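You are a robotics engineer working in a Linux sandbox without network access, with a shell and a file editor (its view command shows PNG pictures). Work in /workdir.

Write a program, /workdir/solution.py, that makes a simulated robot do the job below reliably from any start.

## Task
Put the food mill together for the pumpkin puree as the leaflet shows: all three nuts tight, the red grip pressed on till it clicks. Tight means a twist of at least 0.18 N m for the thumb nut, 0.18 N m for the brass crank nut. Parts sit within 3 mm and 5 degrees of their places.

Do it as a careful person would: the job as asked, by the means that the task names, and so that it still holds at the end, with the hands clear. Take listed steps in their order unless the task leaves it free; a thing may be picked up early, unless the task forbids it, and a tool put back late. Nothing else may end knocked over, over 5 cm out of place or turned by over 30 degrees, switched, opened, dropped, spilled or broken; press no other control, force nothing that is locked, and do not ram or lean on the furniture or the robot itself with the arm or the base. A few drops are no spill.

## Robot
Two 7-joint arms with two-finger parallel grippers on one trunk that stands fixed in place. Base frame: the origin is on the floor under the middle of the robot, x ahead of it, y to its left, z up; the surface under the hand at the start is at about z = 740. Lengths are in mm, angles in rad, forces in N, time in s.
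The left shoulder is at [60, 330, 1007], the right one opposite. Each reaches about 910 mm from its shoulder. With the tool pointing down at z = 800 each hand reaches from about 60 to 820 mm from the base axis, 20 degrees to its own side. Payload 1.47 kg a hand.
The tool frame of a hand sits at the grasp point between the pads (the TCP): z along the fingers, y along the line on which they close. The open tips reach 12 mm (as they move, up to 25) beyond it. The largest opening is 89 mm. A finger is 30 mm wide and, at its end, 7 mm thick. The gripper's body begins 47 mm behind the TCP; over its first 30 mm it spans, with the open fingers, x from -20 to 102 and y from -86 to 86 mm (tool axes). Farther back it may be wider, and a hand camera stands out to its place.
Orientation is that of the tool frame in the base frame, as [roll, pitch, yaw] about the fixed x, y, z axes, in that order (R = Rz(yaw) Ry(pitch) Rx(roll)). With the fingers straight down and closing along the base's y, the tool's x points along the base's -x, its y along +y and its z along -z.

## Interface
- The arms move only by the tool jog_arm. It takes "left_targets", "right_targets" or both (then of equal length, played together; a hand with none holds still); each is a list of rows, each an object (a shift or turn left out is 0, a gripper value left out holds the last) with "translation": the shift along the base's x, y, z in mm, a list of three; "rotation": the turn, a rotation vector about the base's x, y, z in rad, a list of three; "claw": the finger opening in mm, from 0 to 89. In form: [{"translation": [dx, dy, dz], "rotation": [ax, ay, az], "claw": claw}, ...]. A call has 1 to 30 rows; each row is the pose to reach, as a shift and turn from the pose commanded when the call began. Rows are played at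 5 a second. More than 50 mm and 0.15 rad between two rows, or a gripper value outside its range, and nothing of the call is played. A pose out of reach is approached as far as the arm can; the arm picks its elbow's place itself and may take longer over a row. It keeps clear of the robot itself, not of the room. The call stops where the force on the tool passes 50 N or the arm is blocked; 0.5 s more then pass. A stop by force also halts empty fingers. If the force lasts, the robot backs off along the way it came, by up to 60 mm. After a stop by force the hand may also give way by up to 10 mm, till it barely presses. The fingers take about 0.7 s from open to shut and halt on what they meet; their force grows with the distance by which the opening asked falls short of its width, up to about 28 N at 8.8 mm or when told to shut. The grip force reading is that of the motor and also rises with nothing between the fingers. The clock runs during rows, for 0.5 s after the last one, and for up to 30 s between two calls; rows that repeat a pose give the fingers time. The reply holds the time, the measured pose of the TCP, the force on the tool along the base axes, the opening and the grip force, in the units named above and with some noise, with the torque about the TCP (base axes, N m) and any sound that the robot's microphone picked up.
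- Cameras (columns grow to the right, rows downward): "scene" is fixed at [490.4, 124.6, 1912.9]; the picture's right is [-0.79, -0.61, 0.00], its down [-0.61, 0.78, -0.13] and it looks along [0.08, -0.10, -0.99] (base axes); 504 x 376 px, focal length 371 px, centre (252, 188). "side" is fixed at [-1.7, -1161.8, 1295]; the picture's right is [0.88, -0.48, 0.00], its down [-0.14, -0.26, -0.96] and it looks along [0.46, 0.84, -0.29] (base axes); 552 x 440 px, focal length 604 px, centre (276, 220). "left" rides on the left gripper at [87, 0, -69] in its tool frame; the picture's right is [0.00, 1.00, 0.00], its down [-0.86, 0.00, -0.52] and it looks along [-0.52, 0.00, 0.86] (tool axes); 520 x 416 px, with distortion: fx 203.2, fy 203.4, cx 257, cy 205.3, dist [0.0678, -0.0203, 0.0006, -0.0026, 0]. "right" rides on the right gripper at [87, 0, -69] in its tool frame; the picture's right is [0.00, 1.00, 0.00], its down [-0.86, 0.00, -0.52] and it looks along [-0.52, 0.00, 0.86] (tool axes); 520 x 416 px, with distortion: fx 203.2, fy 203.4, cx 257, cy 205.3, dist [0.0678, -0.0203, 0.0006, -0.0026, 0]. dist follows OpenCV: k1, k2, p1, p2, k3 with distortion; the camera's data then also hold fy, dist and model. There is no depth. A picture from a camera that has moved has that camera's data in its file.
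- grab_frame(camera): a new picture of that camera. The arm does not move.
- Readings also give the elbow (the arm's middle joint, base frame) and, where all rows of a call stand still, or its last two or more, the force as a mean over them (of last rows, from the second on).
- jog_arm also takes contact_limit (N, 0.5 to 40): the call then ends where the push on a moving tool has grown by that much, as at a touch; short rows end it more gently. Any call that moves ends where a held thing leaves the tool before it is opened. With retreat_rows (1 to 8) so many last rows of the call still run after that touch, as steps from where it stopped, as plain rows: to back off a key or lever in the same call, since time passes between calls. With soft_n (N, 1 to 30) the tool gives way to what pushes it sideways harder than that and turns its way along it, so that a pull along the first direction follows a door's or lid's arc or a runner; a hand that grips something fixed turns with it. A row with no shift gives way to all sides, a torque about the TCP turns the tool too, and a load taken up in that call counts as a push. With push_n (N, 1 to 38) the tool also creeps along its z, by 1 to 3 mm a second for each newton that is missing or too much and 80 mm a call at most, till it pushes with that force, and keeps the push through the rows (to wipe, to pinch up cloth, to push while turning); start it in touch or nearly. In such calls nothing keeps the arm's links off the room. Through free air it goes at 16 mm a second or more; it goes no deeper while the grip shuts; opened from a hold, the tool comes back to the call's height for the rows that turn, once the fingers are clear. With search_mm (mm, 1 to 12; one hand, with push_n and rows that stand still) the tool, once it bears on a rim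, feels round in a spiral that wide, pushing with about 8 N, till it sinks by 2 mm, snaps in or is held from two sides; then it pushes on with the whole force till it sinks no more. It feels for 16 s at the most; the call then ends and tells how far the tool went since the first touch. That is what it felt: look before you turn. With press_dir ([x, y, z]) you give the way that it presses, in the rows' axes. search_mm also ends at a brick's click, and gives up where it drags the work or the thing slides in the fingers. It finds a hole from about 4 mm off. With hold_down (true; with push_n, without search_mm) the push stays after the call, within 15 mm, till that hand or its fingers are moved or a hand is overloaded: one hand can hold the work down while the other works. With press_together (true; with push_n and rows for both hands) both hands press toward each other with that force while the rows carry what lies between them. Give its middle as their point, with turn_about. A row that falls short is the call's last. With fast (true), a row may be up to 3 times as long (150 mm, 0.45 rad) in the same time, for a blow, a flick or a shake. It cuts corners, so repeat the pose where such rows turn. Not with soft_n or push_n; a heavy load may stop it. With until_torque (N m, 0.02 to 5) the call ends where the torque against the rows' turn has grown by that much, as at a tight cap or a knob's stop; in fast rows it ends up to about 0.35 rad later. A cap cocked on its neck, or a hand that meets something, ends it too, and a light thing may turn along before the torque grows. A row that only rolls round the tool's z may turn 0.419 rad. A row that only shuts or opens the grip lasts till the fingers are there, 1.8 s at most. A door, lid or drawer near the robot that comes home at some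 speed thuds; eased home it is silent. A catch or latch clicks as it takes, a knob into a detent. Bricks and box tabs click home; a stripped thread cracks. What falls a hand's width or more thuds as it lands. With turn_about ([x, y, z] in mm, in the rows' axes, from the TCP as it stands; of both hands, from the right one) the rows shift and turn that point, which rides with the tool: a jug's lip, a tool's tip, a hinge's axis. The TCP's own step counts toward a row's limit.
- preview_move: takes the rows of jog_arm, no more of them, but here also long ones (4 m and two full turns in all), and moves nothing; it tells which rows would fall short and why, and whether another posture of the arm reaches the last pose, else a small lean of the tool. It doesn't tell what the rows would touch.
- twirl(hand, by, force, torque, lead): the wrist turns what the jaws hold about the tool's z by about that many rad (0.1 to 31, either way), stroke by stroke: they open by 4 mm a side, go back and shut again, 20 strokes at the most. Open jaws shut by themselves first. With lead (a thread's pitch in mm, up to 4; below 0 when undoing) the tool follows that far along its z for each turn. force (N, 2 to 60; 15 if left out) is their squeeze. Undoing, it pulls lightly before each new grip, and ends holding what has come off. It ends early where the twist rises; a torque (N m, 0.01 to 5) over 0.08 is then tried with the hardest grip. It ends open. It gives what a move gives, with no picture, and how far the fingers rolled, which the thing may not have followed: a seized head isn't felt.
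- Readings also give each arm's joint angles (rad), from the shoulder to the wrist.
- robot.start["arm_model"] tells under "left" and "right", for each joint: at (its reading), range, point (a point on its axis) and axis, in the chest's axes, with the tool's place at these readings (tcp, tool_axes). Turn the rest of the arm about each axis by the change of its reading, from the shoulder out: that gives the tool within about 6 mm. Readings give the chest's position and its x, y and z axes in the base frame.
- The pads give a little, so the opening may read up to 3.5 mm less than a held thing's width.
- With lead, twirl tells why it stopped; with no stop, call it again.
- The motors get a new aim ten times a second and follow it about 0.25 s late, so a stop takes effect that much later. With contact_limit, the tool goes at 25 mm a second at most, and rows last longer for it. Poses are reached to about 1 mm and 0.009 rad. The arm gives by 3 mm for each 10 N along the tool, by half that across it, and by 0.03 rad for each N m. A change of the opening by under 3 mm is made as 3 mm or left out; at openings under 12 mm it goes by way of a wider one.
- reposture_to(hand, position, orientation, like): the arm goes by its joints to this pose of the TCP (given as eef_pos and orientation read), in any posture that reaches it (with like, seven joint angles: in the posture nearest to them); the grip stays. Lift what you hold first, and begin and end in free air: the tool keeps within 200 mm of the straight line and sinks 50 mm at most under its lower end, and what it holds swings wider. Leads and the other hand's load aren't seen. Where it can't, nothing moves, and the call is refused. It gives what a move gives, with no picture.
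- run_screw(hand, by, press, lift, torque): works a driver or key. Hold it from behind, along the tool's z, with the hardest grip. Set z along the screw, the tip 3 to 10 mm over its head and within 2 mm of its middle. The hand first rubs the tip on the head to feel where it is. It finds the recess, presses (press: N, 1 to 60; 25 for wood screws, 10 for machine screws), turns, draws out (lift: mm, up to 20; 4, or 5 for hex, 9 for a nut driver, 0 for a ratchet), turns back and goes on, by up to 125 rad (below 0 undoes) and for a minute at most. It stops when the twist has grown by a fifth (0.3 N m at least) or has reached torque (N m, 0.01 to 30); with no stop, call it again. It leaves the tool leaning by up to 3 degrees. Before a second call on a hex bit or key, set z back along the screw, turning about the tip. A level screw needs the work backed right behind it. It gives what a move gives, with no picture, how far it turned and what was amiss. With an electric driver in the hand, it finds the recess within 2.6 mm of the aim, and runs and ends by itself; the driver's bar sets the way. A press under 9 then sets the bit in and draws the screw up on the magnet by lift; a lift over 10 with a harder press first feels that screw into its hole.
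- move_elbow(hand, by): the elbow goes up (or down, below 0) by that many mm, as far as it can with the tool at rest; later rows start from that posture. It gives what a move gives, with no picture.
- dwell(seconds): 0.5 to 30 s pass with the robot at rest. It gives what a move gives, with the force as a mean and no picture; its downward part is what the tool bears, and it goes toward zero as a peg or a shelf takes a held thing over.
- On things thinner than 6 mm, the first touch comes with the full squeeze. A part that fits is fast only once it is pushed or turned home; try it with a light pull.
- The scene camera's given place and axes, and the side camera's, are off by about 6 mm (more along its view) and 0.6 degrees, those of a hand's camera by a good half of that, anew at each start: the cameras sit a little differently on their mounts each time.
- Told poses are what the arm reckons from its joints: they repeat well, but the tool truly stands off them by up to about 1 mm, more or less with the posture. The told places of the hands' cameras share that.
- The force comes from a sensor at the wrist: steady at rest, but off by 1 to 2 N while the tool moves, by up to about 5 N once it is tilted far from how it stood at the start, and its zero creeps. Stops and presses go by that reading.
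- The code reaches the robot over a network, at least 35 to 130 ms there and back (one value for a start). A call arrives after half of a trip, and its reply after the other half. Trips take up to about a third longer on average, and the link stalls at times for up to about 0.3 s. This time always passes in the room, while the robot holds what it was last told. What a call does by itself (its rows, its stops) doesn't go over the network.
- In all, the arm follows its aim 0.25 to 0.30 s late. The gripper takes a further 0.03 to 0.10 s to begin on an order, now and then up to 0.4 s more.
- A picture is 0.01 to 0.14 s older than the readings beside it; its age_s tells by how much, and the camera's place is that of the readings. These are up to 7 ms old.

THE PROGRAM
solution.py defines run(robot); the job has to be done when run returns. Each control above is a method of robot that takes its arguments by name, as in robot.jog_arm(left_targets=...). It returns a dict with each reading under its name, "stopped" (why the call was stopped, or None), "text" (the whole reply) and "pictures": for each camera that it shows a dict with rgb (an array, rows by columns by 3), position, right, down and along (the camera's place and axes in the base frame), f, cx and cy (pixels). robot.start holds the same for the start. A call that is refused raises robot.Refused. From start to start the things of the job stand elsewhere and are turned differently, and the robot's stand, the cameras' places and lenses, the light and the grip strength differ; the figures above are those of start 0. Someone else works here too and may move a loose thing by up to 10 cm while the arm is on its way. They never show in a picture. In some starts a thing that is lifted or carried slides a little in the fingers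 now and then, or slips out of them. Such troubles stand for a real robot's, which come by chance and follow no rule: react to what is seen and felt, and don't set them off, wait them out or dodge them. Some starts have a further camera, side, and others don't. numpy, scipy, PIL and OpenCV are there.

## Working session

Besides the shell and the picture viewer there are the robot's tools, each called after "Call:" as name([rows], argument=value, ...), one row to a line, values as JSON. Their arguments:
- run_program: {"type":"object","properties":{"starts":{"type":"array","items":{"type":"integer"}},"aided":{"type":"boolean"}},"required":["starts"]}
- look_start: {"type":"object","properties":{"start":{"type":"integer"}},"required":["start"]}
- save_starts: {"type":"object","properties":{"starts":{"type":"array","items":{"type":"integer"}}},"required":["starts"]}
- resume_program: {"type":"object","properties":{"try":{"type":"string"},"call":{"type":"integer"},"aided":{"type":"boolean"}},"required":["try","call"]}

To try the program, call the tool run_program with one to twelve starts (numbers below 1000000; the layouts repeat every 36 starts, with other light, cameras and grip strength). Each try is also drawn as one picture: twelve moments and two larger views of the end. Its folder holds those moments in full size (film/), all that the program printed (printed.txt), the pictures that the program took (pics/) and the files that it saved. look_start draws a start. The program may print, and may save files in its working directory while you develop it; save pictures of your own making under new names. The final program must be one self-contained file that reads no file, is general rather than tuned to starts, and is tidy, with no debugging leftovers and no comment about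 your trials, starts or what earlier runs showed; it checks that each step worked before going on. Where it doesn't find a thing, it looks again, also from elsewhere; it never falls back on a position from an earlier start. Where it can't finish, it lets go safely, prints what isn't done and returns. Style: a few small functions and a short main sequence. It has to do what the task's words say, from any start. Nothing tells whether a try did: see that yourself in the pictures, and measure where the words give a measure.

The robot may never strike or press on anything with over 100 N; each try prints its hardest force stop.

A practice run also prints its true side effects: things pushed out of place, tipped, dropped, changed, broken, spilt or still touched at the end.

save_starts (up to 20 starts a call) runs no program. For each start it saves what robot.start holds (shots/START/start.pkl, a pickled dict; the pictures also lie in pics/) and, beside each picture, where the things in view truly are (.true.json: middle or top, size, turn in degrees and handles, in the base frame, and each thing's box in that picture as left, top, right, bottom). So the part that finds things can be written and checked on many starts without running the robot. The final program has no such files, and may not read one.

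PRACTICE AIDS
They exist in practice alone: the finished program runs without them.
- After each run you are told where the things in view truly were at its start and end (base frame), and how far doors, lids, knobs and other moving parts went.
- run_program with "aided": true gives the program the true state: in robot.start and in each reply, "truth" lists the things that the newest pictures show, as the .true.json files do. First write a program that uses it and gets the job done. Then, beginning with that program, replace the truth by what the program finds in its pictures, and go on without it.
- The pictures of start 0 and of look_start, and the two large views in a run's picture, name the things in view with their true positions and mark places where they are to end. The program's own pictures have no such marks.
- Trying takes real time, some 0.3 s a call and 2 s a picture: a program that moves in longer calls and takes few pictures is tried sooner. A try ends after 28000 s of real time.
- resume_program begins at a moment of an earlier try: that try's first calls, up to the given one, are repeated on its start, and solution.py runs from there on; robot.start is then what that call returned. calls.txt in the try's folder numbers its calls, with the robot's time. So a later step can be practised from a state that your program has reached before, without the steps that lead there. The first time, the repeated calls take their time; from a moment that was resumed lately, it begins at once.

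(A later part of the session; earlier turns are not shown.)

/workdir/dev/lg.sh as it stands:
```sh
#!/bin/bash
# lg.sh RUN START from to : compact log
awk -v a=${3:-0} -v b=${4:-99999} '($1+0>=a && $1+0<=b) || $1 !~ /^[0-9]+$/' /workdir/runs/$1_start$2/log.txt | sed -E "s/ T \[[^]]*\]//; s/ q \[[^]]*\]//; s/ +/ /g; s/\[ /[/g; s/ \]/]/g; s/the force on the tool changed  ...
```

```bash
cd /workdir; sed -n '250,412p' runs/017_start12/log.txt | sed -E "s/ q \[[^]]*\]//; s/ +/ /g; s/\[ /[/g; s/ \]/]/g; s/the force on the tool changed by as much as was asked.*/TOUCH/; s/'contact_limit'/cl/; s/ w[0-9]+ / /; s/ Ey [-0-9.]*//" | grep -v "look\|load match" | cut -c1-260 | awk 'NR<14 || NR>48'
```

```text
 145 t264 . r 17 {cl: 4} [441.9 -6.8 768.] [180. -7.9 16.5] F [-0.1, -0.3, -0.5] T [0.04, -0.03, 0.01] g 42.9 
 146 t265 . r 2 [441.8 -6.8 768.1] [180. -8. 16.5] F [0.1, -0.5, -0.4] T [0.07, 0.0, 0.01] g 24.1 
 146 t265 = pick m0.66 gap 24.1 first thumb nut [444.3 -5.9 745.5] y1.5 t0.0 ERR [-1.7 1.1 -1.5] (y130 t0)
 146 t265 > insert 
 147 t267 . r 4 [442.3 -6.8 865.1] [180. -7.9 16.5] F [0.2, -0.5, -0.7] T [0.08, 0.02, 0.01] g 24.1 
 148 t269 . r rep [663.8 -68.1 933.5] [-179.9 -8.2 30.1] F [0.2, -0.1, -0.8] T [0.02, 0.01, 0.01] g 24.1 
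 149 t270 . r 2 [664.8 -69.2 927.3] [-180. -8.2 30.5] F [0.0, -0.2, -0.5] T [0.02, -0.02, 0.01] g 24.1 
 150 t270 = refit_load from [-1.6 -0.2 30.2] moved [-0.8 -0.4 0.4] [0.3 0.1 0.] first thumb nut [666.2 -67.7 904.3] y15.5 t0.4 ERR [-1.8 1.3 -2.7] (y144 t0)
 150 t270 = refit_mill False m0.19/190 bowl [676.8 64.1 806.] y-89.7 t0.0 ERR [-0.2 -1.9 -0.] (y-90 t0)
 150 t270 FAILED in insert the bowl is not where it was
 150 t270 > set_down 
 151 t271 . r 2 [664.8 -69.2 934.2] [179.8 -7.6 30.6] F [0.4, -0.2, -1.2] T [0.05, 0.04, 0.01] g 24.1 
 152 t273 . r rep [442.3 -6.2 865.4] [179.5 -7.8 16.8] F [-0.1, -0.7, -0.6] T [0.11, -0.03, 0.02] g 24.1 
 182 t319 . r 2 [665.1 -63.6 904.9] [-179.8 4.4 29.8] F [-0.5, -1.0, 0.0] T [0.15, -0.07, 0.0] g 24.1 
 183 t321 . r 6 {cl: 4} [665.6 -64.1 891.4] [-179.8 4.2 29.7] F [-0.2, -0.8, 0.8] T [0.09, -0.09, -0.01] g 24.1 ["stopped in row 6 (right hand): TOUCH
 183 t321 = lower True above -2.9
 184 t323 . r 3 [665.6 -64.1 891.5] [-179.8 4.2 29.7] F [-0.4, -0.7, 0.1] T [0.11, -0.07, 0.0] g 42.9 
 184 t323 = insert 
 185 t324 . r 5 [665.6 -64.3 936.3] [-179.8 4.1 29.7] F [-0.7, -0.3, 0.3] T [0.04, -0.1, 0.01] g 42.9 
 186 t324 = refit_mill True m0.38/161 bowl [675.5 66.5 806.] y-90.3 t0.0 ERR [-1.5 0.5 -0.] (y-90 t0)
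 186 t324 = refit_part m0.59/59 first thumb nut [665.1 -64.2 873.9] y14.5 t0.1 ERR [0.1 1.8 0.9] (y142 t0)
 186 t324 = sits True first thumb nut
 186 t324 = mount MOUNTED first thumb nut
 186 t324 > run_down first thumb nut
 187 t326 . r rep [665.2 -64.2 939.8] [180. 0.1 23.5] F [-0.6, -0.1, 0.0] T [0.02, -0.1, 0.01] g 43.2 
 188 t327 . r 2 [665.2 -64.2 922.7] [180. 0.1 23.5] F [-0.5, -0.5, 0.0] T [0.07, -0.08, 0.01] g 42.9 
 189 t327 = refit_mill True m0.39/163 bowl [675.9 66.7 806.] y-90.6 t0.0 ERR [-1.1 0.7 -0.] (y-90 t0)
 189 t327 = refit_part m0.60/60 first thumb nut [665.4 -64. 873.6] y14.0 t0.1 ERR [0.4 2. 0.6] (y142 t0)
 190 t330 . r 11 {cl: 4} [665.5 -63.7 888.4] [180. 0.1 23.5] F [-0.2, -0.7, -0.1] T [0.11, -0.03, 0.0] g 42.9 
 191 t332 . r 8 [665.7 -63.9 888.2] [-179.8 -0.2 160.7] F [-0.2, -0.5, 0.0] T [0.07, -0.04, 0.0] g 42.9 
 192 t334 . r 2 [665.6 -64.2 888.2] [-179.6 -0.3 160.7] F [0.2, -0.4, 0.0] T [0.02, 0.02, 0.03] g 24.4 
 193 t335 . r 13 {'until_torque': 0.12} [665.6 -64.6 888.3] [-179.9 -0.2 157.] F [0.6, -0.8, 0.8] T [0.05, -0.07, -0.01] g 24.4 ['stopped in row 3 (right hand): the torque grew by the amount asked; the commanded pose is now the measured one']
 194 t336 . r 3 [665.6 -64.6 888.3] [-180. -0.2 157.] F [-0.6, -0.6, 0.0] T [0.09, -0.09, 0.0] g 37.1 
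 194 t336 = stroke 0.00 True
 194 t336 > tighten right arc 37
 195 t337 . r 2 [665.5 -63.3 888.6] [180. -0.2 160.6] F [-0.3, -0.3, 0.3] T [0.04, -0.05, 0.0] g 37.1 
 196 t338 . r 2 [665.5 -64.2 888.4] [-179.8 -0.2 160.6] F [-1.3, -2.6, 0.7] T [-0.01, -0.05, 0.0] g 24.1 
 197 t345 . r 30 {'until_torque': 0.25} [665.2 -64.3 887.9] [180. -0.1 -60.3] F [0.4, -2.2, 0.1] T [0.07, -0.04, 0.01] g 24.1 
 198 t348 . r 7 {'until_torque': 0.25} [665.6 -64.3 887.9] [-180. 0.1 -113.9] F [0.9, -2.0, -0.2] T [-0.22, -0.08, -0.01] g 24.1 
 199 t349 . r 3 [665.5 -63.1 888.9] [-180. 0.1 -113.9] F [-0.1, -0.7, 0.1] T [0.1, -0.01, 0.01] g 36.8 
 199 t349 = stroke 4.79 False
 200 t356 . r 30 [665.5 -64.3 888.4] [179.9 0.2 107.6] F [-0.8, -0.6, 0.1] T [0.09, -0.13, 0.0] g 36.8 
 201 t358 . r 8 [665.5 -63.5 888.] [-179.9 0. 160.2] F [-0.5, -0.6, 0.2] T [0.09, -0.08, 0.0] g 36.8 
 202 t359 . r 2 [665.4 -64. 887.9] [-179.7 0.1 160.7] F [-0.6, -1.7, 0.3] T [-0.02, -0.07, -0.02] g 24.4 
 203 t366 . r 30 {'until_torque': 0.25} [665.4 -64.8 887.8] [179.9 -0.3 -60.7] F [-1.5, -4.0, 0.0] T [0.23, -0.13, 0.03] g 24.1 
 204 t368 . r 7 {'until_torque': 0.25} [665.6 -64.5 888.3] [-179.8 0.1 -113.6] F [-0.5, -3.8, -0.4] T [0.11, -0.12, 0.02] g 24.1 
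 205 t370 . r 3 [665.6 -62.9 888.2] [179.5 0.3 -113.6] F [-0.8, -0.7, -0.4] T [0.09, -0.12, 0.0] g 37.1 
 205 t370 = stroke 4.79 False
 206 t376 . r 30 [665.6 -64.6 888.] [-179.9 -0.1 107.3] F [0.0, -0.3, 0.0] T [0.05, -0.01, 0.0] g 37.1 
 207 t379 . r 8 [664.7 -63.3 888.6] [-179.8 -0.1 160.8] F [-0.3, -0.7, 0.3] T [0.11, -0.06, 0.0] g 37.1 
 208 t380 . r 2 [664.6 -63.7 888.9] [-179.8 -0.1 160.7] F [-0.9, -2.6, 0.6] T [0.07, -0.06, 0.01] g 24.9 
 209 t387 . r 30 {'until_torque': 0.25} [666.6 -67.5 888.4] [179.9 0.2 -60.4] F [-2.0, -5.4, 2.0] T [0.18, -0.14, 0.03] g 24.4 
 210 t389 . r 7 {'until_torque': 0.25} [665.5 -65.8 888.2] [-179.8 -0.3 -113.9] F [-2.1, -7.1, 2.5] T [0.03, -0.13, 0.02] g 24.1 
 211 t390 . r 3 [664.7 -60.4 888.5] [-180. 0. -113.6] F [-0.3, -0.1, 0.0] T [0.02, -0.05, 0.01] g 37.1 
 211 t390 = stroke 4.79 False
 212 t397 . r 30 [665.3 -64.2 888.9] [180. -0.2 107.3] F [-0.6, 0.1, -0.4] T [0.0, -0.1, 0.01] g 37.1 
 213 t399 . r 8 [665.4 -63.5 887.6] [-180. 0.2 160.7] F [-0.1, -0.4, -0.2] T [0.05, -0.04, 0.01] g 37.1 
 214 t400 . r 2 [665.4 -64.1 888.] [-179.8 0.2 160.7] F [-0.2, -0.7, -0.2] T [-0.03, -0.03, -0.01] g 24.9 
 215 t407 . r 30 {'until_torque': 0.25} [665.5 -65.2 888.2] [179.8 -0.3 -60.5] F [-1.4, -4.9, 0.6] T [0.12, -0.06, 0.03] g 24.4 
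 216 t409 . r 7 {'until_torque': 0.25} [665.3 -65. 888.6] [180. -0.1 -113.7] F [-1.8, -6.1, 1.3] T [0.13, -0.12, 0.03] g 24.4 
 217 t410 . r 3 [664.8 -62.1 889.6] [179.8 0.4 -113.4] F [-0.7, -0.5, 0.2] T [0.08, -0.11, 0.01] g 37.1 
 217 t410 = stroke 4.79 False
 218 t417 . r 30 [665.8 -64.2 887.6] [-179.9 -0.1 107.3] F [-0.4, 0.0, -0.1] T [0.01, -0.07, 0.0] g 37.1 
 219 t419 . r 8 [665.4 -64.2 888.1] [-179.8 -0.1 160.5] F [-0.6, -0.3, 0.0] T [0.06, -0.1, 0.01] g 37.1 
 220 t420 . r 2 [665.5 -64.6 888.] [-179.6 0. 160.4] F [-0.4, -1.8, 0.3] T [-0.02, -0.09, -0.02] g 24.4 
 221 t427 . r 30 {'until_torque': 0.25} [664.9 -65.3 888.5] [179.8 -0.5 -60.4] F [-1.1, -3.7, -0.1] T [0.0, -0.03, 0.04] g 24.4 
 222 t429 . r 7 {'until_torque': 0.25} [667. -65.5 888.9] [-179.9 0.2 -113.8] F [-1.8, -5.6, 0.5] T [-0.03, -0.02, 0.04] g 24.1 
 223 t431 . r 3 [665.4 -62.2 889.] [179.9 0.6 -113.3] F [-0.5, -0.7, -0.5] T [0.09, -0.09, 0.01] g 37.1 
 223 t431 = stroke 4.79 False
 224 t438 . r 30 [665. -63.9 887.2] [180. 0. 107.] F [-0.8, -0.4, 0.1] T [0.06, -0.13, 0.0] g 37.1 
 225 t440 . r 8 [665.6 -63.9 887.4] [-179.8 0. 160.9] F [-0.5, -0.5, 0.0] T [0.07, -0.08, 0.01] g 37.1 
 226 t442 . r 2 [665.6 -64.2 888.2] [-179.8 0. 160.8] F [-0.8, -1.8, -0.2] T [0.05, -0.06, -0.02] g 24.4 
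 227 t449 . r 30 {'until_torque': 0.25} [665.8 -68.7 888.6] [179.8 -0.3 -60.9] F [-2.5, -7.5, 2.2] T [0.04, -0.12, 0.04] g 24.4 
 228 t451 . r 7 {'until_torque': 0.25} [665.8 -63.6 888.1] [-179.7 0. -113.8] F [-2.7, -7.9, 2.2] T [0.08, -0.2, 0.02] g 24.4 
 229 t452 . r 3 [664.9 -58.4 888.3] [-179.9 0.4 -113.3] F [-0.5, -0.4, 0.4] T [0.07, -0.09, 0.0] g 37.1 
 229 t452 = stroke 4.79 False
 230 t459 . r 30 [665.7 -64. 888.6] [-180. -0.3 107.3] F [-0.3, 0.0, 0.2] T [0.01, -0.06, 0.0] g 37.1 
 231 t461 . r 8 [664.9 -64.1 888.3] [-180. -0.1 160.7] F [-0.4, -0.6, 0.0] T [0.09, -0.08, 0.01] g 37.1 
 232 t462 . r 2 [664.8 -62.4 888.7] [179.9 0. 160.7] F [0.2, 2.1, 0.4] T [0.05, -0.08, -0.01] g 24.4 
 233 t471 . r 30 {'until_torque': 0.25} [665.7 -65.7 887.8] [179.8 0. -60.3] F [-1.6, 0.6, 0.7] T [0.02, -0.02, -0.01] g 24.1 
 234 t473 . r 7 {'until_torque': 0.25} [666.2 -66.2 887.9] [-179.6 -0.1 -114.1] F [-2.1, -3.5, 0.2] T [0.03, -0.18, 0.03] g 24.1 
 235 t474 . r 3 [665.8 -64. 887.8] [-179.8 0.3 -113.6] F [-0.6, -0.6, 0.2] T [0.1, -0.11, 0.01] g 37.1 
 235 t474 = stroke 4.79 False
 236 t481 . r 30 [665.4 -64.3 889.2] [179.8 -0.4 107.4] F [-0.4, -0.4, -0.1] T [0.07, -0.07, 0.01] g 37.1 
 237 t483 . r 8 [665. -64. 887.4] [-179.6 0.1 160.3] F [-0.4, -0.6, 0.4] T [0.09, -0.07, 0.0] g 37.1 
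 238 t484 . r 2 [665. -64.4 887.5] [-179.6 0.1 160.3] F [-1.2, -2.1, 0.7] T [0.15, -0.06, 0.0] g 24.9 
 239 t491 . r 30 {'until_torque': 0.25} [666.7 -66.6 888.7] [179.7 -0.3 -60.7] F [-2.1, -5.4, 0.1] T [-0.14, -0.17, 0.04] g 24.4 
 240 t493 . r 7 {'until_torque': 0.25} [664.3 -63.7 888.9] [-179.5 0.3 -113.2] F [-2.2, -5.7, 0.5] T [0.01, -0.08, 0.1] g 24.4 
 241 t494 . r 3 [664.1 -60.7 888.] [-179.5 0.3 -113.3] F [-0.1, -0.4, 0.3] T [0.06, -0.03, 0.01] g 37.1 
 241 t494 = stroke 4.79 False
 242 t501 . r 30 [665.9 -64. 888.9] [179.5 0.2 107.5] F [-0.4, -0.6, 0.2] T [0.09, -0.07, 0.01] g 37.1 
 243 t503 . r 8 [665.3 -64.9 887.5] [-179.7 0.1 160.6] F [-0.8, -0.3, 0.1] T [0.04, -0.13, 0.01] g 37.1 
 244 t505 . r 2 [665.2 -63.3 887.4] [-179.8 0.1 160.5] F [-0.9, 1.5, -0.2] T [0.05, -0.13, 0.0] g 24.9 
 245 t511 . r 30 {'until_torque': 0.25} [665.8 -68.1 888.1] [179.7 -0.3 -60.6] F [-2.0, -3.6, 0.5] T [-0.04, -0.05, 0.07] g 24.4 
 246 t512 . r 7 {'until_torque': 0.25} [665.6 -67. 888.1] [-179.9 -0.1 -62.9] F [1.8, 1.1, 0.1] T [0.01, -0.03, -0.21] g 24.1 ['stopped in row 2 (right hand): the torque grew by the amount asked; the commanded pose is now the measured one']
 247 t514 . r 3 [665.4 -67.3 888.] [179.9 -0.6 -62.9] F [-0.3, -0.5, 0.1] T [0.08, -0.06, 0.01] g 37.1 
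 247 t514 = stroke 3.86 True
 248 t520 . r 30 [665.2 -64.3 888.] [-179.9 0.5 160.8] F [-0.3, -0.6, 0.0] T [0.08, -0.06, 0.01] g 37.1 
 249 t521 . r 1 [665.3 -64.4 888.1] [179.9 -0.2 160.5] F [-0.5, -0.8, 0.0] T [0.12, -0.09, 0.01] g 37.1 
 250 t523 . r 2 [665.3 -64.5 888.1] [180. -0.2 160.5] F [-0.9, -1.6, 0.8] T [0.13, 0.1, -0.02] g 24.1 
 251 t529 . r 30 {'until_torque': 0.25} [665.7 -63.8 888.2] [-179.9 0. -60.1] F [-1.4, -0.8, 0.4] T [0.23, -0.17, -0.03] g 24.9 
 252 t530 . r 7 {'until_torque': 0.25} [664.8 -64.3 888.1] [179.9 0.1 -66.2] F [-2.6, -0.4, -0.3] T [0.13, -0.04, 0.0] g 24.1 ['stopped in row 3 (right hand): the torque grew by the amount asked; the commanded pose is now the measured one']
 253 t532 . r 3 [665.1 -64.4 888.1] [180. 0.1 -66.] F [-0.5, -0.8, -0.1] T [0.13, -0.08, 0.01] g 37.1 
 253 t532 = stroke 3.99 True
 254 t533 . r 4 [665.8 -64.4 923.7] [180. 0.1 -66.1] F [-0.3, -0.5, -0.3] T [0.08, -0.05, 0.01] g 37.1 
 255 t533 = refit_mill False m0.22/268 bowl [675.9 66.7 806.] y-90.6 t0.0 ERR [-12.1 0.7 -0.] (y-95 t0)
 255 t533 FAILED in tighten the first thumb nut did not get tight
 256 t534 . r 2 [665.4 -64.3 948.5] [180. 0.1 -66.1] F [-0.5, -0.6, -0.1] T [0.09, -0.08, 0.01] g 37.1 
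 257 t538 . r rep [310.8 -329.7 1060.1] [180. 0. -0.2] F [-0.7, -0.5, -0.4] T [0.07, -0.11, 0.01] g 37.1 
 257 t538 END
```

```bash
cd /workdir; grep -c twirl runs/0{0,1}*/calls.txt | grep -v ":0"; for f in $(grep -l twirl runs/0{0,1}*/calls.txt); do d=$(dirname $f); echo == $d; ls $d | tr '\n' ' '; grep -h -i "twirl\|twist" $d/log.txt $d/printed.txt 2>/dev/null | cut -c1-420 | head -8; done
```

```text
runs/008_start36/calls.txt:6
runs/009_start36/calls.txt:9
runs/010_start36/calls.txt:6
runs/011_start36/calls.txt:7
runs/012_start36/calls.txt:6
runs/013_start36/calls.txt:6
== runs/008_start36
bar_c.png bar_d.png calls.txt film film.png log.txt n1_a.png n1_b.png n1_c.png n1_t0.png n1_t1.png n1_t2.png n2_a.png n2_b.png n2_c.png n2_t0.png n2_t1.png n2_t2.png pics printed.txt shots.pkl solution.py twirl right t 185.1 [614.6  46.  892.4] rpy [ 179.9    0.9 -111.2] F [-0.5, -0.2, -0.1] T [0.04, -0.07, 0.0] gap 38.4 0.0 ['fingers rolled: 14.992', 'strokes: 6']
twirl right t 245.6 [613.8  47.1 890.4] rpy [-179.4    0.7  -70.8] F [-0.4, -0.5, -0.1] T [0.09, -0.07, 0.0] gap 38.8 0.1 ['fingers rolled: 14.992', 'strokes: 6']
twirl right t 292.5 [614.2  47.8 889.7] rpy [-179.7   -0.3   35.6] F [-0.7, -0.6, -0.2] T [0.09, -0.12, -0.01] gap 37.2 0.2 ['fingers rolled: 8.447', 'strokes: 5', 'stopped: the twist at the wrist rose to the torque asked for']
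twirl right t 333.8 [ 615.1 -166.2  898.2] rpy [180.    0.1   8.4] F [-0.5, -0.2, 0.6] T [0.07, -0.1, -0.01] gap 0.0 19.0 ['heard: thud', 'fingers rolled: 3.491', 'strokes: 2', 'stopped: the grip shut on nothing']
twirl right t 336.2 [ 615.3 -166.1  898.2] rpy [180.    0.    8.4] F [-0.5, -0.3, -0.4] T [0.05, -0.09, -0.02] gap 0.0 18.8 ['fingers rolled: 0.0', 'strokes: 0', 'stopped: the jaws are shut, and hold nothing']
twirl right t 338.5 [ 615.3 -166.1  898.2] rpy [180.    0.    8.4] F [-0.5, -0.3, -0.4] T [0.05, -0.08, -0.01] gap 0.0 18.3 ['fingers rolled: 0.0', 'strokes: 0', 'stopped: the jaws are shut, and hold nothing']
== runs/009_start36
bra_a.png bra_b.png bra_c.png bra_t0.png bra_t1.png bra_t2.png calls.txt cra_a.png cra_b.png cra_c.png film film.png log.txt pics printed.txt shots.pkl solution.py twirl right t 438.5 [614.7 -59.8 907. ] rpy [-179.9    0.6 -119. ] F [-0.9, -0.3, -0.1] T [0.05, -0.15, -0.01] gap 36.4 0.1 ['fingers rolled: 12.008', 'strokes: 5']
twirl right t 487.1 [613.8 -59.  907.4] rpy [-179.1   -0.1  -86.5] F [-1.0, -0.2, 0.0] T [0.03, -0.17, 0.0] gap 36.4 0.0 ['fingers rolled: 12.008', 'strokes: 5']
twirl right t 536.0 [613.9 -59.9 907.2] rpy [-179.5   -1.   -54.9] F [-1.0, -0.4, 0.1] T [0.07, -0.17, -0.02] gap 37.2 0.0 ['fingers rolled: 12.008', 'strokes: 5']
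== runs/010_start36
calls.txt end.png film film.png hold_a.png hold_b.png log.txt pics printed.txt s0.png s12.png s3.png s6.png s9.png shots.pkl side.png solution.py tight.png == runs/011_start36
calls.txt film film.png g0.png g1.png g2.png g3.png g4.png g5.png log.txt pics printed.txt shots.pkl side.png solution.py t1.png t2.png t3.png t4.png t5.png twirl left w512 t 589.3 [614.7 -58.9 902. ] rpy [179.9  -0.1 105.6] F [-0.5, -0.1, 0.0] T [0.01, -0.05, 0.01] gap 38.4 0.2 ['fingers rolled: 0.192', 'strokes: 2', 'stopped: the twist at the wrist rose to the torque asked for']
== runs/012_start36
calls.txt film film.png log.txt pics printed.txt shots.pkl solution.py x.png == runs/013_start36
calls.txt film film.png log.txt pics printed.txt shots.pkl solution.py x.png 
```

```bash
cd /workdir; for s in 16 28; do echo == $s; sed -n '/> run_down/,$p' runs/017_start$s/log.txt | sed -E "s/ q \[[^]]*\]//; s/ +/ /g; s/\[ /[/g; s/ \]/]/g; s/\(right hand\): the torque grew.*/TQ/; s/'contact_limit'/cl/; s/ w[0-9]+ / /; s/ Ey [-0-9.]*//; s/'until_torque'/ut/" | grep "ut:\|stroke\|refit\|FAIL" | cut -c1-200 | tail -22; done
```

```text
== 16
 179 t349 = stroke 0.40 True
 182 t359 . r 30 {ut: 0.25} [635.7 -226.9 888.6] [180. -0.3 -73.6] F [-1.0, -5.4, 0.6] T [0.05, -0.04, 0.03] g 25.8 
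 183 t361 . r 7 {ut: 0.25} [635.1 -225.6 888.5] [-179.7 0.1 -127.5] F [-0.8, -6.3, 1.3] T [0.04, 0.02, 0.03] g 25.8 
 184 t362 = stroke 4.79 False
 188 t380 . r 30 {ut: 0.25} [634.5 -226.6 888.1] [179.9 -0.4 -74.] F [0.4, -3.9, 0.3] T [0.01, -0.04, 0.02] g 25.8 
 189 t382 . r 7 {ut: 0.25} [635.9 -226.2 888.3] [-179.9 -0.2 -127.] F [-0.9, -5.9, 0.6] T [-0.04, -0.06, 0.03] g 25.8 
 190 t383 = stroke 4.79 False
 194 t400 . r 30 {ut: 0.25} [635.1 -227.9 888.5] [180. -0.6 -74.3] F [-1.0, -5.7, 0.9] T [-0.01, -0.12, 0.03] g 25.5 
 195 t402 . r 7 {ut: 0.25} [635.6 -225.2 888.1] [-180. 0.1 -126.7] F [-0.1, -6.3, 1.9] T [-0.05, -0.01, 0.01] g 25.5 
 196 t404 = stroke 4.79 False
 200 t421 . r 30 {ut: 0.25} [634.4 -227.3 887.6] [-179.9 -0.4 -73.8] F [-0.6, -3.6, 0.3] T [0.02, -0.04, 0.06] g 25.2 
 201 t422 . r 7 {ut: 0.25} [635.4 -225.5 887.4] [179.7 -0.1 -102.2] F [1.4, -1.3, 0.4] T [-0.02, -0.06, -0.09] g 25.2 ['stopped in row 5 TQ
 202 t424 = stroke 4.39 True
 206 t441 . r 30 {ut: 0.25} [634.5 -226.4 888.2] [179.7 0.1 -73.1] F [-3.0, -3.6, 1.6] T [0.02, 0.04, 0.38] g 25.2 
 207 t443 . r 7 {ut: 0.25} [636.1 -222.2 888.2] [-179.9 0. -127.1] F [1.0, -0.2, 0.5] T [0.02, -0.04, 0.31] g 25.8 
 208 t445 = stroke 4.79 False
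 212 t456 . r 30 {ut: 0.25} [635.6 -224.7 888.5] [-179.7 -0.1 145.4] F [-1.1, -1.7, 0.5] T [0.05, 0.02, -0.08] g 25.5 ['stopped in row 3 TQ
 213 t458 = stroke 0.00 True
 216 t465 . r 30 {ut: 0.25} [634.7 -223.6 888.3] [-179.8 -0.3 64.3] F [-0.6, -0.3, 0.3] T [0.0, -0.07, 0.0] g 24.8 ['stopped in row 14 TQ
 217 t466 = stroke 1.46 True
 219 t468 = refit_mill False m0.24/115 bowl [637.5 -93.1 806.] y-86.6 t0.0 ERR [-4.5 0.9 -0.] (y-88 t0)
 219 t468 FAILED in tighten the first thumb nut did not get tight
== 28
 201 t406 . r 7 {ut: 0.25} [606.1 -177.7 887.9] [-179.9 -0.4 -122.] F [0.5, 2.7, 0.1] T [0.15, 0.14, 0.0] g 24.1 
 202 t407 = stroke 4.79 False
 206 t424 . r 30 {ut: 0.25} [606.4 -177.9 887.9] [-180. -0.2 -68.1] F [-1.6, -3.8, 0.4] T [0.13, -0.09, 0.01] g 24.1 
 207 t426 . r 7 {ut: 0.25} [604.4 -177.1 887.5] [179.9 -0.3 -121.7] F [-2.7, -3.0, 0.1] T [0.05, -0.04, 0.23] g 24.1 
 208 t428 = stroke 4.79 False
 212 t444 . r 30 {ut: 0.25} [605.1 -178.9 887.8] [179.7 -0.2 -67.9] F [-4.5, -3.9, 2.0] T [-0.04, 0.09, 0.43] g 25.2 
 213 t446 . r 7 {ut: 0.25} [606.7 -175.1 887.9] [-180. 0.2 -122.] F [-3.4, -0.2, 0.1] T [0.02, 0.0, 0.31] g 26.0 
 214 t447 = stroke 4.79 False
 218 t464 . r 30 {ut: 0.25} [605. -180. 887.3] [-180. 0.2 -68.] F [-3.1, -2.3, 0.9] T [-0.02, 0.11, 0.41] g 25.2 
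 219 t466 . r 7 {ut: 0.25} [606.2 -174.8 887.8] [179.9 -0.1 -121.8] F [-3.0, 0.2, 0.0] T [0.0, 0.07, 0.31] g 25.5 
 220 t468 = stroke 4.79 False
 224 t484 . r 30 {ut: 0.25} [604.1 -179.4 887.7] [179.9 0. -67.8] F [-4.5, -3.3, 1.8] T [-0.07, 0.13, 0.52] g 24.9 
 225 t486 . r 7 {ut: 0.25} [605.8 -175. 887.4] [179.8 -0.2 -121.8] F [-2.8, 0.4, -0.1] T [0.08, 0.06, 0.3] g 25.5 
 226 t488 = stroke 4.79 False
 230 t499 . r 30 {ut: 0.25} [605.4 -177.8 887.6] [-179.8 0. 152.3] F [1.4, 0.0, -0.1] T [-0.07, 0.07, -0.05] g 25.2 ['stopped in row 2 TQ
 231 t500 = stroke 0.00 True
 234 t510 . r 30 {ut: 0.25} [604.4 -179.1 887.6] [179.3 -0.1 -68.] F [-4.5, -3.9, 1.9] T [-0.13, 0.11, 0.38] g 24.1 
 235 t512 . r 7 {ut: 0.25} [605.7 -174. 887.4] [-179.7 0.2 -121.6] F [-3.1, 0.4, 0.0] T [0.05, 0.1, 0.44] g 25.2 
 236 t513 = stroke 4.79 False
 240 t524 . r 30 {ut: 0.25} [605.9 -176.6 889.] [179.9 0. 150.4] F [2.0, -0.9, -0.3] T [0.07, -0.1, 0.02] g 24.4 ['stopped in row 3 TQ
 241 t526 = stroke 0.00 True
 243 t527 FAILED in tighten the first thumb nut did not get tight
```

```bash
cd /workdir; dev/lg.sh 017 7 0 400 | grep -v "look\|^ *File\|^ *~\| \. [lr] " | cut -c1-150 | head -75
```

```text
 21 t26 = find 0.36 bowl [625.9 -83.8 806.] y-90.6 t0.0 ERR [-1.1 4.2 0.] (y-91 t0)
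 28 t40 = calibrate True [-1.2 -2.3 4.8] [-0.3 0.5 0.2] bowl [626.5 -87.2 806.] y-91.2 t0.0 ERR [-0.5 0.8 0.] (y-91 t0)
 37 t57 = calibrate True [2. 0.3 -4.5] [0.1 0.2 0.] bowl [625.7 -87.4 806.] y-90.9 t0.0 ERR [-1.3 0.6 0.] (y-91 t0)
 37 t57 = find_wall 496
 37 t57 = find_wall 496
 37 t57 = find 0.80 leaflet [869.2 -130.7 874.5] y1.4 t0.0 ERR [0.2 0.3 1.5] (y-89 t0)
 37 t57 = find 0.65 leaflet [880.6 -711.1 874.5] y0.2 t0.0 ERR [11.6 -580.1 1.5] (y-89 t0)
 37 t57 = find 0.42 sieve disc [436.9 26.6 749.2] y-5.8 t1.0 ERR [-0.1 -2.4 -0.8] (y-70 t0)
 37 t57 = find 0.67 paddle [567.4 -339.7 800.5] y-100.6 t0.6 ERR [2.4 0.3 -1.5] (y-101 t0)
 37 t57 = find 0.60 cross bar [550.6 312.4 754.7] y32.0 t1.8 ERR [-1.4 -0.6 -3.3] (y32 t0)
 37 t57 = find 0.25 crank [659.2 278.9 759.5] y-13.0 t6.6 ERR [-1.8 -0.1 -4.5] (y-16 t15)
 37 t57 = find 0.55 red grip [615. 118.1 750.3] y-12.6 t80.6 ERR [-0. 2.1 -2.7] (y68 t83)
 37 t57 = find 0.58 brass nut [765.9 -438.6 746.1] y0.0 t3.5 ERR [0.9 0.4 -0.9] (y10 t0)
 37 t57 = find 0.78 first thumb nut [878.3 -389.2 747.3] y-4.3 t1.8 ERR [-0.7 0.8 0.3] (y-26 t0)
 37 t57 = find 0.73 second thumb nut [445.6 -165.7 747.1] y6.0 t6.8 ERR [0.6 0.3 0.1] (y-154 t0)
 37 t57 = find 0.66 sleeve [419.6 -236.6 764.7] y3.4 t1.1 ERR [0.6 -0.6 1.7] (y59 t0)
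 37 t57 > mount sieve disc
 37 t57 > locate sieve disc
 42 t92 = find 0.13 sieve disc [456.6 22.2 757.9] y1.8 t1.5 ERR [19.6 -6.8 7.9] (y-70 t0)
 62 t113 = find 0.24 sieve disc [547.8 -342.1 761.7] y2.7 t1.6 ERR [110.8 -371.1 11.7] (y-70 t0)
 62 t113 = find 0.17 paddle [575.3 -318.9 806.] y-90.6 t16.2 ERR [10.3 21.1 4.] (y-101 t0)
 62 t113 = find 0.63 cross bar [551.2 312.7 755.] y32.1 t1.7 ERR [-0.8 -0.3 -3.] (y32 t0)
 62 t113 = find 0.29 crank [659.6 278.9 764.5] y-15.2 t6.6 ERR [-1.4 -0.1 0.5] (y-16 t15)
 62 t113 = find 0.57 red grip [614.6 116.9 752.2] y1.4 t80.1 ERR [-0.4 0.9 -0.8] (y68 t83)
 62 t113 = find 0.57 brass nut [765.6 -437.8 747.4] y0.0 t3.3 ERR [0.6 1.2 0.4] (y10 t0)
 62 t113 = find 0.77 first thumb nut [879.1 -389.5 745.8] y-6.6 t1.1 ERR [0.1 0.5 -1.2] (y-26 t0)
 62 t113 = find 0.75 second thumb nut [445.9 -165.6 747.2] y-2.8 t8.6 ERR [0.9 0.4 0.2] (y-154 t0)
 62 t113 = find 0.63 sleeve [419. -236.2 764.4] y5.1 t1.6 ERR [0. -0.2 1.4] (y59 t0)
 67 t144 = find 0.32 sieve disc [550.7 -332. 756.] y0.7 t1.2 ERR [113.7 -361. 6.] (y-70 t0)
 67 t144 = stand_upright sieve disc [551.3 -331.6 756.] y0.2 t0.0 ERR [114.3 -360.6 6.] (y-70 t0)
 67 t144 = plan_carry 0.54 right lean 8>8 yaw 0>14 goal [614.3 -112.8 773.]
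 67 t144 > pick sieve disc
 70 t148 FAILED in pick the sieve disc is not where it was
 76 t154 = refit_mill True m0.66/960 bowl [626.5 -87. 806.] y-91.1 t0.0 ERR [-0.5 1. 0.] (y-91 t0)
 76 t154 = refit_mill True m0.66/960 bowl [626.5 -87. 806.] y-91.1 t0.0 ERR [-0.5 1. 0.] (y-91 t0)
 76 t154 > locate sieve disc
 80 t158 = find 0.32 sieve disc [546.5 -336.1 761.6] y7.1 t4.3 ERR [109.5 -365.1 11.6] (y-70 t0)
 102 t183 = find 0.41 sieve disc [436.7 27. 748.6] y-2.6 t1.2 ERR [-0.3 -2. -1.4] (y-70 t0)
 102 t183 = find 0.65 paddle [567.5 -339.7 800.5] y-100.5 t0.9 ERR [2.5 0.3 -1.5] (y-101 t0)
 102 t183 = find 0.66 cross bar [551.2 312.8 755.2] y32.0 t1.9 ERR [-0.8 -0.2 -2.8] (y32 t0)
 102 t183 = find 0.30 crank [659.9 279.3 763.5] y-15.2 t8.5 ERR [-1.1 0.3 -0.5] (y-16 t15)
 102 t183 = find 0.56 red grip [614.5 117.2 752.1] y19.5 t80.6 ERR [-0.5 1.2 -0.9] (y68 t83)
 102 t183 = find 0.58 brass nut [765.5 -438.1 746.8] y0.1 t4.7 ERR [0.5 0.9 -0.2] (y10 t0)
 102 t183 = find 0.75 first thumb nut [877.3 -388.7 748.1] y-3.5 t2.6 ERR [-1.7 1.3 1.1] (y-26 t0)
 102 t183 = find 0.76 second thumb nut [445.3 -165.5 746.8] y5.9 t8.3 ERR [0.3 0.5 -0.2] (y-154 t0)
 102 t183 = find 0.64 sleeve [419. -236.3 764.1] y-0.1 t1.4 ERR [-0. -0.3 1.1] (y59 t0)
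 109 t214 = find 0.15 sieve disc [457. 45.9 751.5] y-0.3 t0.5 ERR [20. 16.9 1.5] (y-70 t0)
 129 t235 = find 0.30 sieve disc [546.4 -340.9 762.3] y0.2 t9.4 ERR [109.4 -369.9 12.3] (y-70 t0)
 129 t235 = find 0.18 paddle [618.1 286.8 792.6] y-6.2 t2.0 ERR [53.1 626.8 -9.4] (y-101 t0)
 129 t235 = find 0.63 cross bar [551.1 312.4 755.2] y31.9 t1.3 ERR [-0.9 -0.6 -2.8] (y32 t0)
 129 t235 = find 0.27 crank [659.6 279.2 759.2] y-13.9 t7.1 ERR [-1.4 0.2 -4.8] (y-16 t15)
 129 t235 = find 0.58 red grip [614.9 117.7 750.6] y-14.5 t80.5 ERR [-0.1 1.7 -2.4] (y68 t83)
 129 t235 = find 0.59 brass nut [765.6 -438.3 746.3] y3.9 t3.3 ERR [0.6 0.7 -0.7] (y10 t0)
 129 t235 = find 0.73 first thumb nut [445.4 -165.8 747.2] y4.7 t4.7 ERR [0.4 0.2 0.2] (y-154 t0)
 129 t235 = find 0.76 second thumb nut [875.8 -388.2 750.6] y-2.2 t1.9 ERR [-3.2 1.8 3.6] (y-26 t0)
 129 t235 = find 0.64 sleeve [419.2 -236.6 764.9] y10.2 t1.0 ERR [0.2 -0.6 1.9] (y59 t0)
 134 t261 = find 0.30 sieve disc [547.6 -331.5 754.5] y-3.4 t7.6 ERR [110.6 -360.5 4.5] (y-70 t0)
 134 t261 = stand_upright sieve disc [547.6 -331.5 754.5] y-3.4 t7.6 ERR [110.6 -360.5 4.5] (y-70 t0)
 134 t261 = plan_carry 0.52 right lean 13>8 yaw 42>29 goal [615. -112.3 773.]
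 134 t261 > pick sieve disc
 137 t264 FAILED in pick the sieve disc is not where it was
 143 t272 = refit_mill True m0.68/960 bowl [626.5 -87.1 806.] y-91.2 t0.0 ERR [-0.5 0.9 0.] (y-91 t0)
 143 t272 = refit_mill True m0.68/960 bowl [626.5 -87.1 806.] y-91.2 t0.0 ERR [-0.5 0.9 0.] (y-91 t0)
 143 t272 > locate sieve disc
 147 t276 = find 0.32 sieve disc [548.8 -333.8 758.3] y0.4 t2.0 ERR [111.8 -362.8 8.3] (y-70 t0)
 169 t303 = find 0.42 sieve disc [436.5 27.3 748.5] y-3.6 t1.1 ERR [-0.5 -1.7 -1.5] (y-70 t0)
 169 t303 = find 0.56 paddle [569.2 -338.2 801.1] y-90.1 t1.0 ERR [2.2 3.8 -0.9] (y-103 t0)
 169 t303 = find 0.60 cross bar [551.2 313. 754.8] y32.1 t1.4 ERR [-0.8 0. -3.2] (y32 t0)
 169 t303 = find 0.26 crank [659.2 279.2 763.4] y-15.1 t4.3 ERR [-1.8 0.2 -0.6] (y-16 t15)
 169 t303 = find 0.56 red grip [614.5 117.2 751.5] y-19.5 t79.8 ERR [-0.5 1.2 -1.5] (y68 t83)
 169 t303 = find 0.58 brass nut [765.6 -437.7 747.5] y-0.8 t3.7 ERR [0.6 1.3 0.5] (y10 t0)
 169 t303 = find 0.75 first thumb nut [445.4 -165.8 746.7] y1.6 t1.6 ERR [0.4 0.2 -0.3] (y-154 t0)
 169 t303 = find 0.75 second thumb nut [879.3 -389.2 745.8] y-6.8 t1.0 ERR [0.3 0.8 -1.2] (y-26 t0)
 169 t303 = find 0.62 sleeve [419. -236.2 764.] y-1.4 t1.1 ERR [-0. -0.2 1.] (y59 t0)
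 176 t337 = find 0.12 sieve disc [403.3 55.6 750.2] y1.9 t3.4 ERR [-33.7 26.6 0.2] (y-70 t0)
```

```bash
cd /workdir; dev/lg.sh 017 23 90 400 | grep -v "look\|^ *File\|^ *~\| \. [lr] rep\|refit_mill True\|stand_up" | cut -c1-170 | grep -n -B12 -A3 "FAILED in insert" | cut -d- -f2- | head -110
```

```text
 91 t168 . r 2 [464.7 -249. 844.1] [-179.8 0.3 6.8] F [-0.3, 0.0, 0.3] g 40.0 Ey -319.0 
 93 t172 . r 17 {cl: 4} [464. -248.7 789.7] [180. -0.1 6.3] F [-0.1, 0.0, 0.2] g 40.0 Ey -313.2 
 94 t173 . r 2 [464. -248.7 789.7] [180. -0.1 6.3] F [-0.1, 0.0, 0.3] g 22.0 Ey -313.2 
 94 t173 = pick m0.64 gap 22.0 sleeve [464.1 -248.8 770.4] y6.7 t0.0 ERR [1.1 0.2 -0.6] (y92 t0)
 94 t173 > insert 
 95 t175 . r 3 [463.7 -249. 878.] [180. -0.1 6.3] F [0.1, -0.1, 0.0] g 22.0 Ey -322.9 
7: 96 t176 FAILED in insert the sleeve slipped out of the fingers
 97 t177 . r 2 [547.3 -169.8 922.9] [-179.8 -0.1 15.8] F [-0.2, 0.2, 0.1] g 0.0 Ey -299.0 
 99 t180 . r 2 [546.5 -89.2 930.2] [-179.9 -25.9 -0.1] F [-0.1, 0.0, 0.1] g 88.7 Ey -297.0 
 102 t181 > locate sleeve
-
 188 t347 = plan_carry 0.86 right lean 8>8 yaw -46>55 goal [667.1 71.4 866.8]
 188 t347 > pick first thumb nut
 190 t354 . r 2 [637.8 -271.9 828.2] [179.8 -8. -46.3] F [0.2, 0.5, 0.2] g 43.2 Ey -302.9 
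 192 t358 . r 17 {cl: 4} [644.7 -277.1 775.9] [179.9 -8. -46.3] F [-0.3, 0.4, 0.5] g 43.2 Ey -300.0 
 193 t359 . r 2 [644.5 -277. 775.9] [179.9 -8. -46.3] F [-0.1, 0.1, 0.7] g 25.6 Ey -300.0 
 193 t359 = pick m0.69 gap 25.6 first thumb nut [645.1 -278.8 753.7] y-1.4 t0.0 ERR [1.1 0.2 -1.3] (y83 t0)
 193 t359 > insert 
 194 t360 . r 3 [644.5 -277.1 865.1] [179.8 -8. -46.3] F [-0.2, 0.1, 0.1] g 25.6 Ey -305.1 
 196 t364 . r 2 [665.6 69.9 926.3] [-180. -8.4 55.5] F [0.0, 0.4, 0.2] g 25.6 Ey -188.0 
 197 t364 = refit_load from [-2.4 0.8 29.6] moved [0. -0.5 0.6] [-0.4 3.3 -0.] first thumb nut [666.7 71. 903.5] y100.4 t3.6 ERR [0.7 -0. -2.5] (y-175 t1)
 197 t364 load match 0.62/37
 197 t364 = refit_mill False m0.26/242 bowl [583.6 -30.7 806.] y55.5 t0.0 ERR [-33.4 -40.7 0.] (y-88 t0)
106: 197 t364 FAILED in insert the bowl is not where it was
 197 t364 > set_down 
 198 t365 . r 2 [665.3 69.6 933.9] [-180. -8.4 55.5] F [0.1, 0.5, -0.3] g 25.6 Ey -188.0 
 200 t370 . r 3 [646.1 -277.5 800.9] [-179.7 -4.9 -46.6] F [0.0, 0.4, -0.2] g 24.8 Ey -305.9 
-
 232 t414 . r 7 {cl: 4} [643.1 -116.9 890.2] [-179.6 -4.1 19.7] F [-0.1, 0.5, 0.0] g 23.9 Ey -263.0 
 232 t414 = lower False above -6.2
 233 t415 . r 4 [643.3 -116.8 921.2] [-179.6 -4.1 19.7] F [-0.2, 0.3, -0.1] g 23.9 Ey -265.9 
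 234 t415 = refit_load from [-2.7 -0.1 29.5] moved [0.1 -0.1 0.1] [-0.3 -0.4 -0.] first thumb nut [642.8 -116.6 899.] y-25.3 t0.4 ERR [-0.2 0.4 -3.] (y44 t4)
 234 t415 load match 0.61/34
 235 t417 . r 5 {cl: 4} [644. -116. 907.9] [-179.6 -4.1 19.7] F [0.2, 0.3, 0.2] g 23.9 Ey -264.0 
 236 t417 = refit_load from [-2.5 -0.1 29.6] moved [-0.3 0.1 -0.2] [-0. 0.3 -0.] first thumb nut [643.2 -116. 885.9] y-25.3 t0.4 ERR [0.2 0. -2.1] (y44 t4)
 236 t417 load match 0.58/34
 237 t418 . r 2 [643.6 -116.9 907.3] [-179.2 -4.4 19.7] F [0.1, 0.3, 0.0] g 23.9 Ey -266.1 
 238 t420 . r 6 {cl: 4} [643.8 -116.8 890.2] [-179.2 -4.4 19.7] F [-0.2, 0.4, 0.1] g 23.9 Ey -264.1 
 238 t420 = lower False above -6.1
 239 t421 . r 4 [644. -116.9 921.8] [-179.2 -4.4 19.7] F [0.2, 0.6, 0.0] g 23.9 Ey -267.0 
156: 239 t421 FAILED in insert the first thumb nut does not go onto its seat
 239 t421 > set_down 
 240 t422 . r 2 [643.8 -117.1 932.4] [-179.2 -4.4 19.7] F [0.1, 0.4, 0.2] g 23.9 Ey -268.0 
 242 t425 . r 3 [647. -277.9 800.5] [-179.2 -3.9 46.8] F [-0.2, 0.3, 0.5] g 23.9 Ey -319.9 
-
 274 t471 . r 6 {cl: 4} [643.2 -117. 890.6] [-179.6 -4.6 20.] F [0.1, 0.2, 0.0] g 23.9 Ey -263.1 
 274 t471 = lower False above -5.9
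 275 t472 . r 4 [642.9 -117.4 922.2] [-179.6 -4.7 20.] F [0.0, 0.7, -0.6] g 23.9 Ey -265.9 
 276 t472 = refit_load from [-1.9 0. 29.6] moved [0.4 -0.3 0.2] [-0.2 -0.1 -0.] first thumb nut [643.6 -116.6 899.9] y-25.2 t0.3 ERR [0.6 0.4 -2.1] (y42 t4)
 276 t472 load match 0.62/35
 277 t474 . r 6 {cl: 4} [643.1 -116.7 907.2] [-179.6 -4.6 20.] F [0.1, 0.3, 0.1] g 23.9 Ey -264.1 
 278 t474 = refit_load from [-1.5 -0.3 29.8] moved [-0.4 0.5 0.] [0.2 0.7 0.] first thumb nut [643.5 -116.6 884.8] y-25.2 t0.7 ERR [0.5 -0.6 -2.2] (y42 t4)
 278 t474 load match 0.62/34
 279 t476 . r 2 [643.2 -116.6 907.7] [-179.2 -4.1 20.] F [0.1, 0.5, -0.3] g 23.9 Ey -264.0 
 280 t477 . r 6 {cl: 4} [643.3 -116.8 890.5] [-179.2 -4.1 20.] F [0.0, 0.7, 0.2] g 23.9 Ey -262.8 
 280 t477 = lower False above -6.2
 281 t479 . r 4 [643.4 -116.5 922.4] [-179.2 -4.1 20.] F [0.1, 0.3, -0.3] g 23.9 Ey -266.0 
206: 281 t479 FAILED in insert the first thumb nut does not go onto its seat
 281 t479 > set_down 
 282 t480 . r 2 [643.4 -116.4 933.2] [-179.2 -4.1 20.] F [-0.2, 0.4, -0.1] g 23.9 Ey -266.1 
 284 t483 . r 3 [645.5 -277.7 800.4] [-179.8 -4.1 49.1] F [0.0, 0.5, -0.4] g 23.9 Ey -318.8 
```

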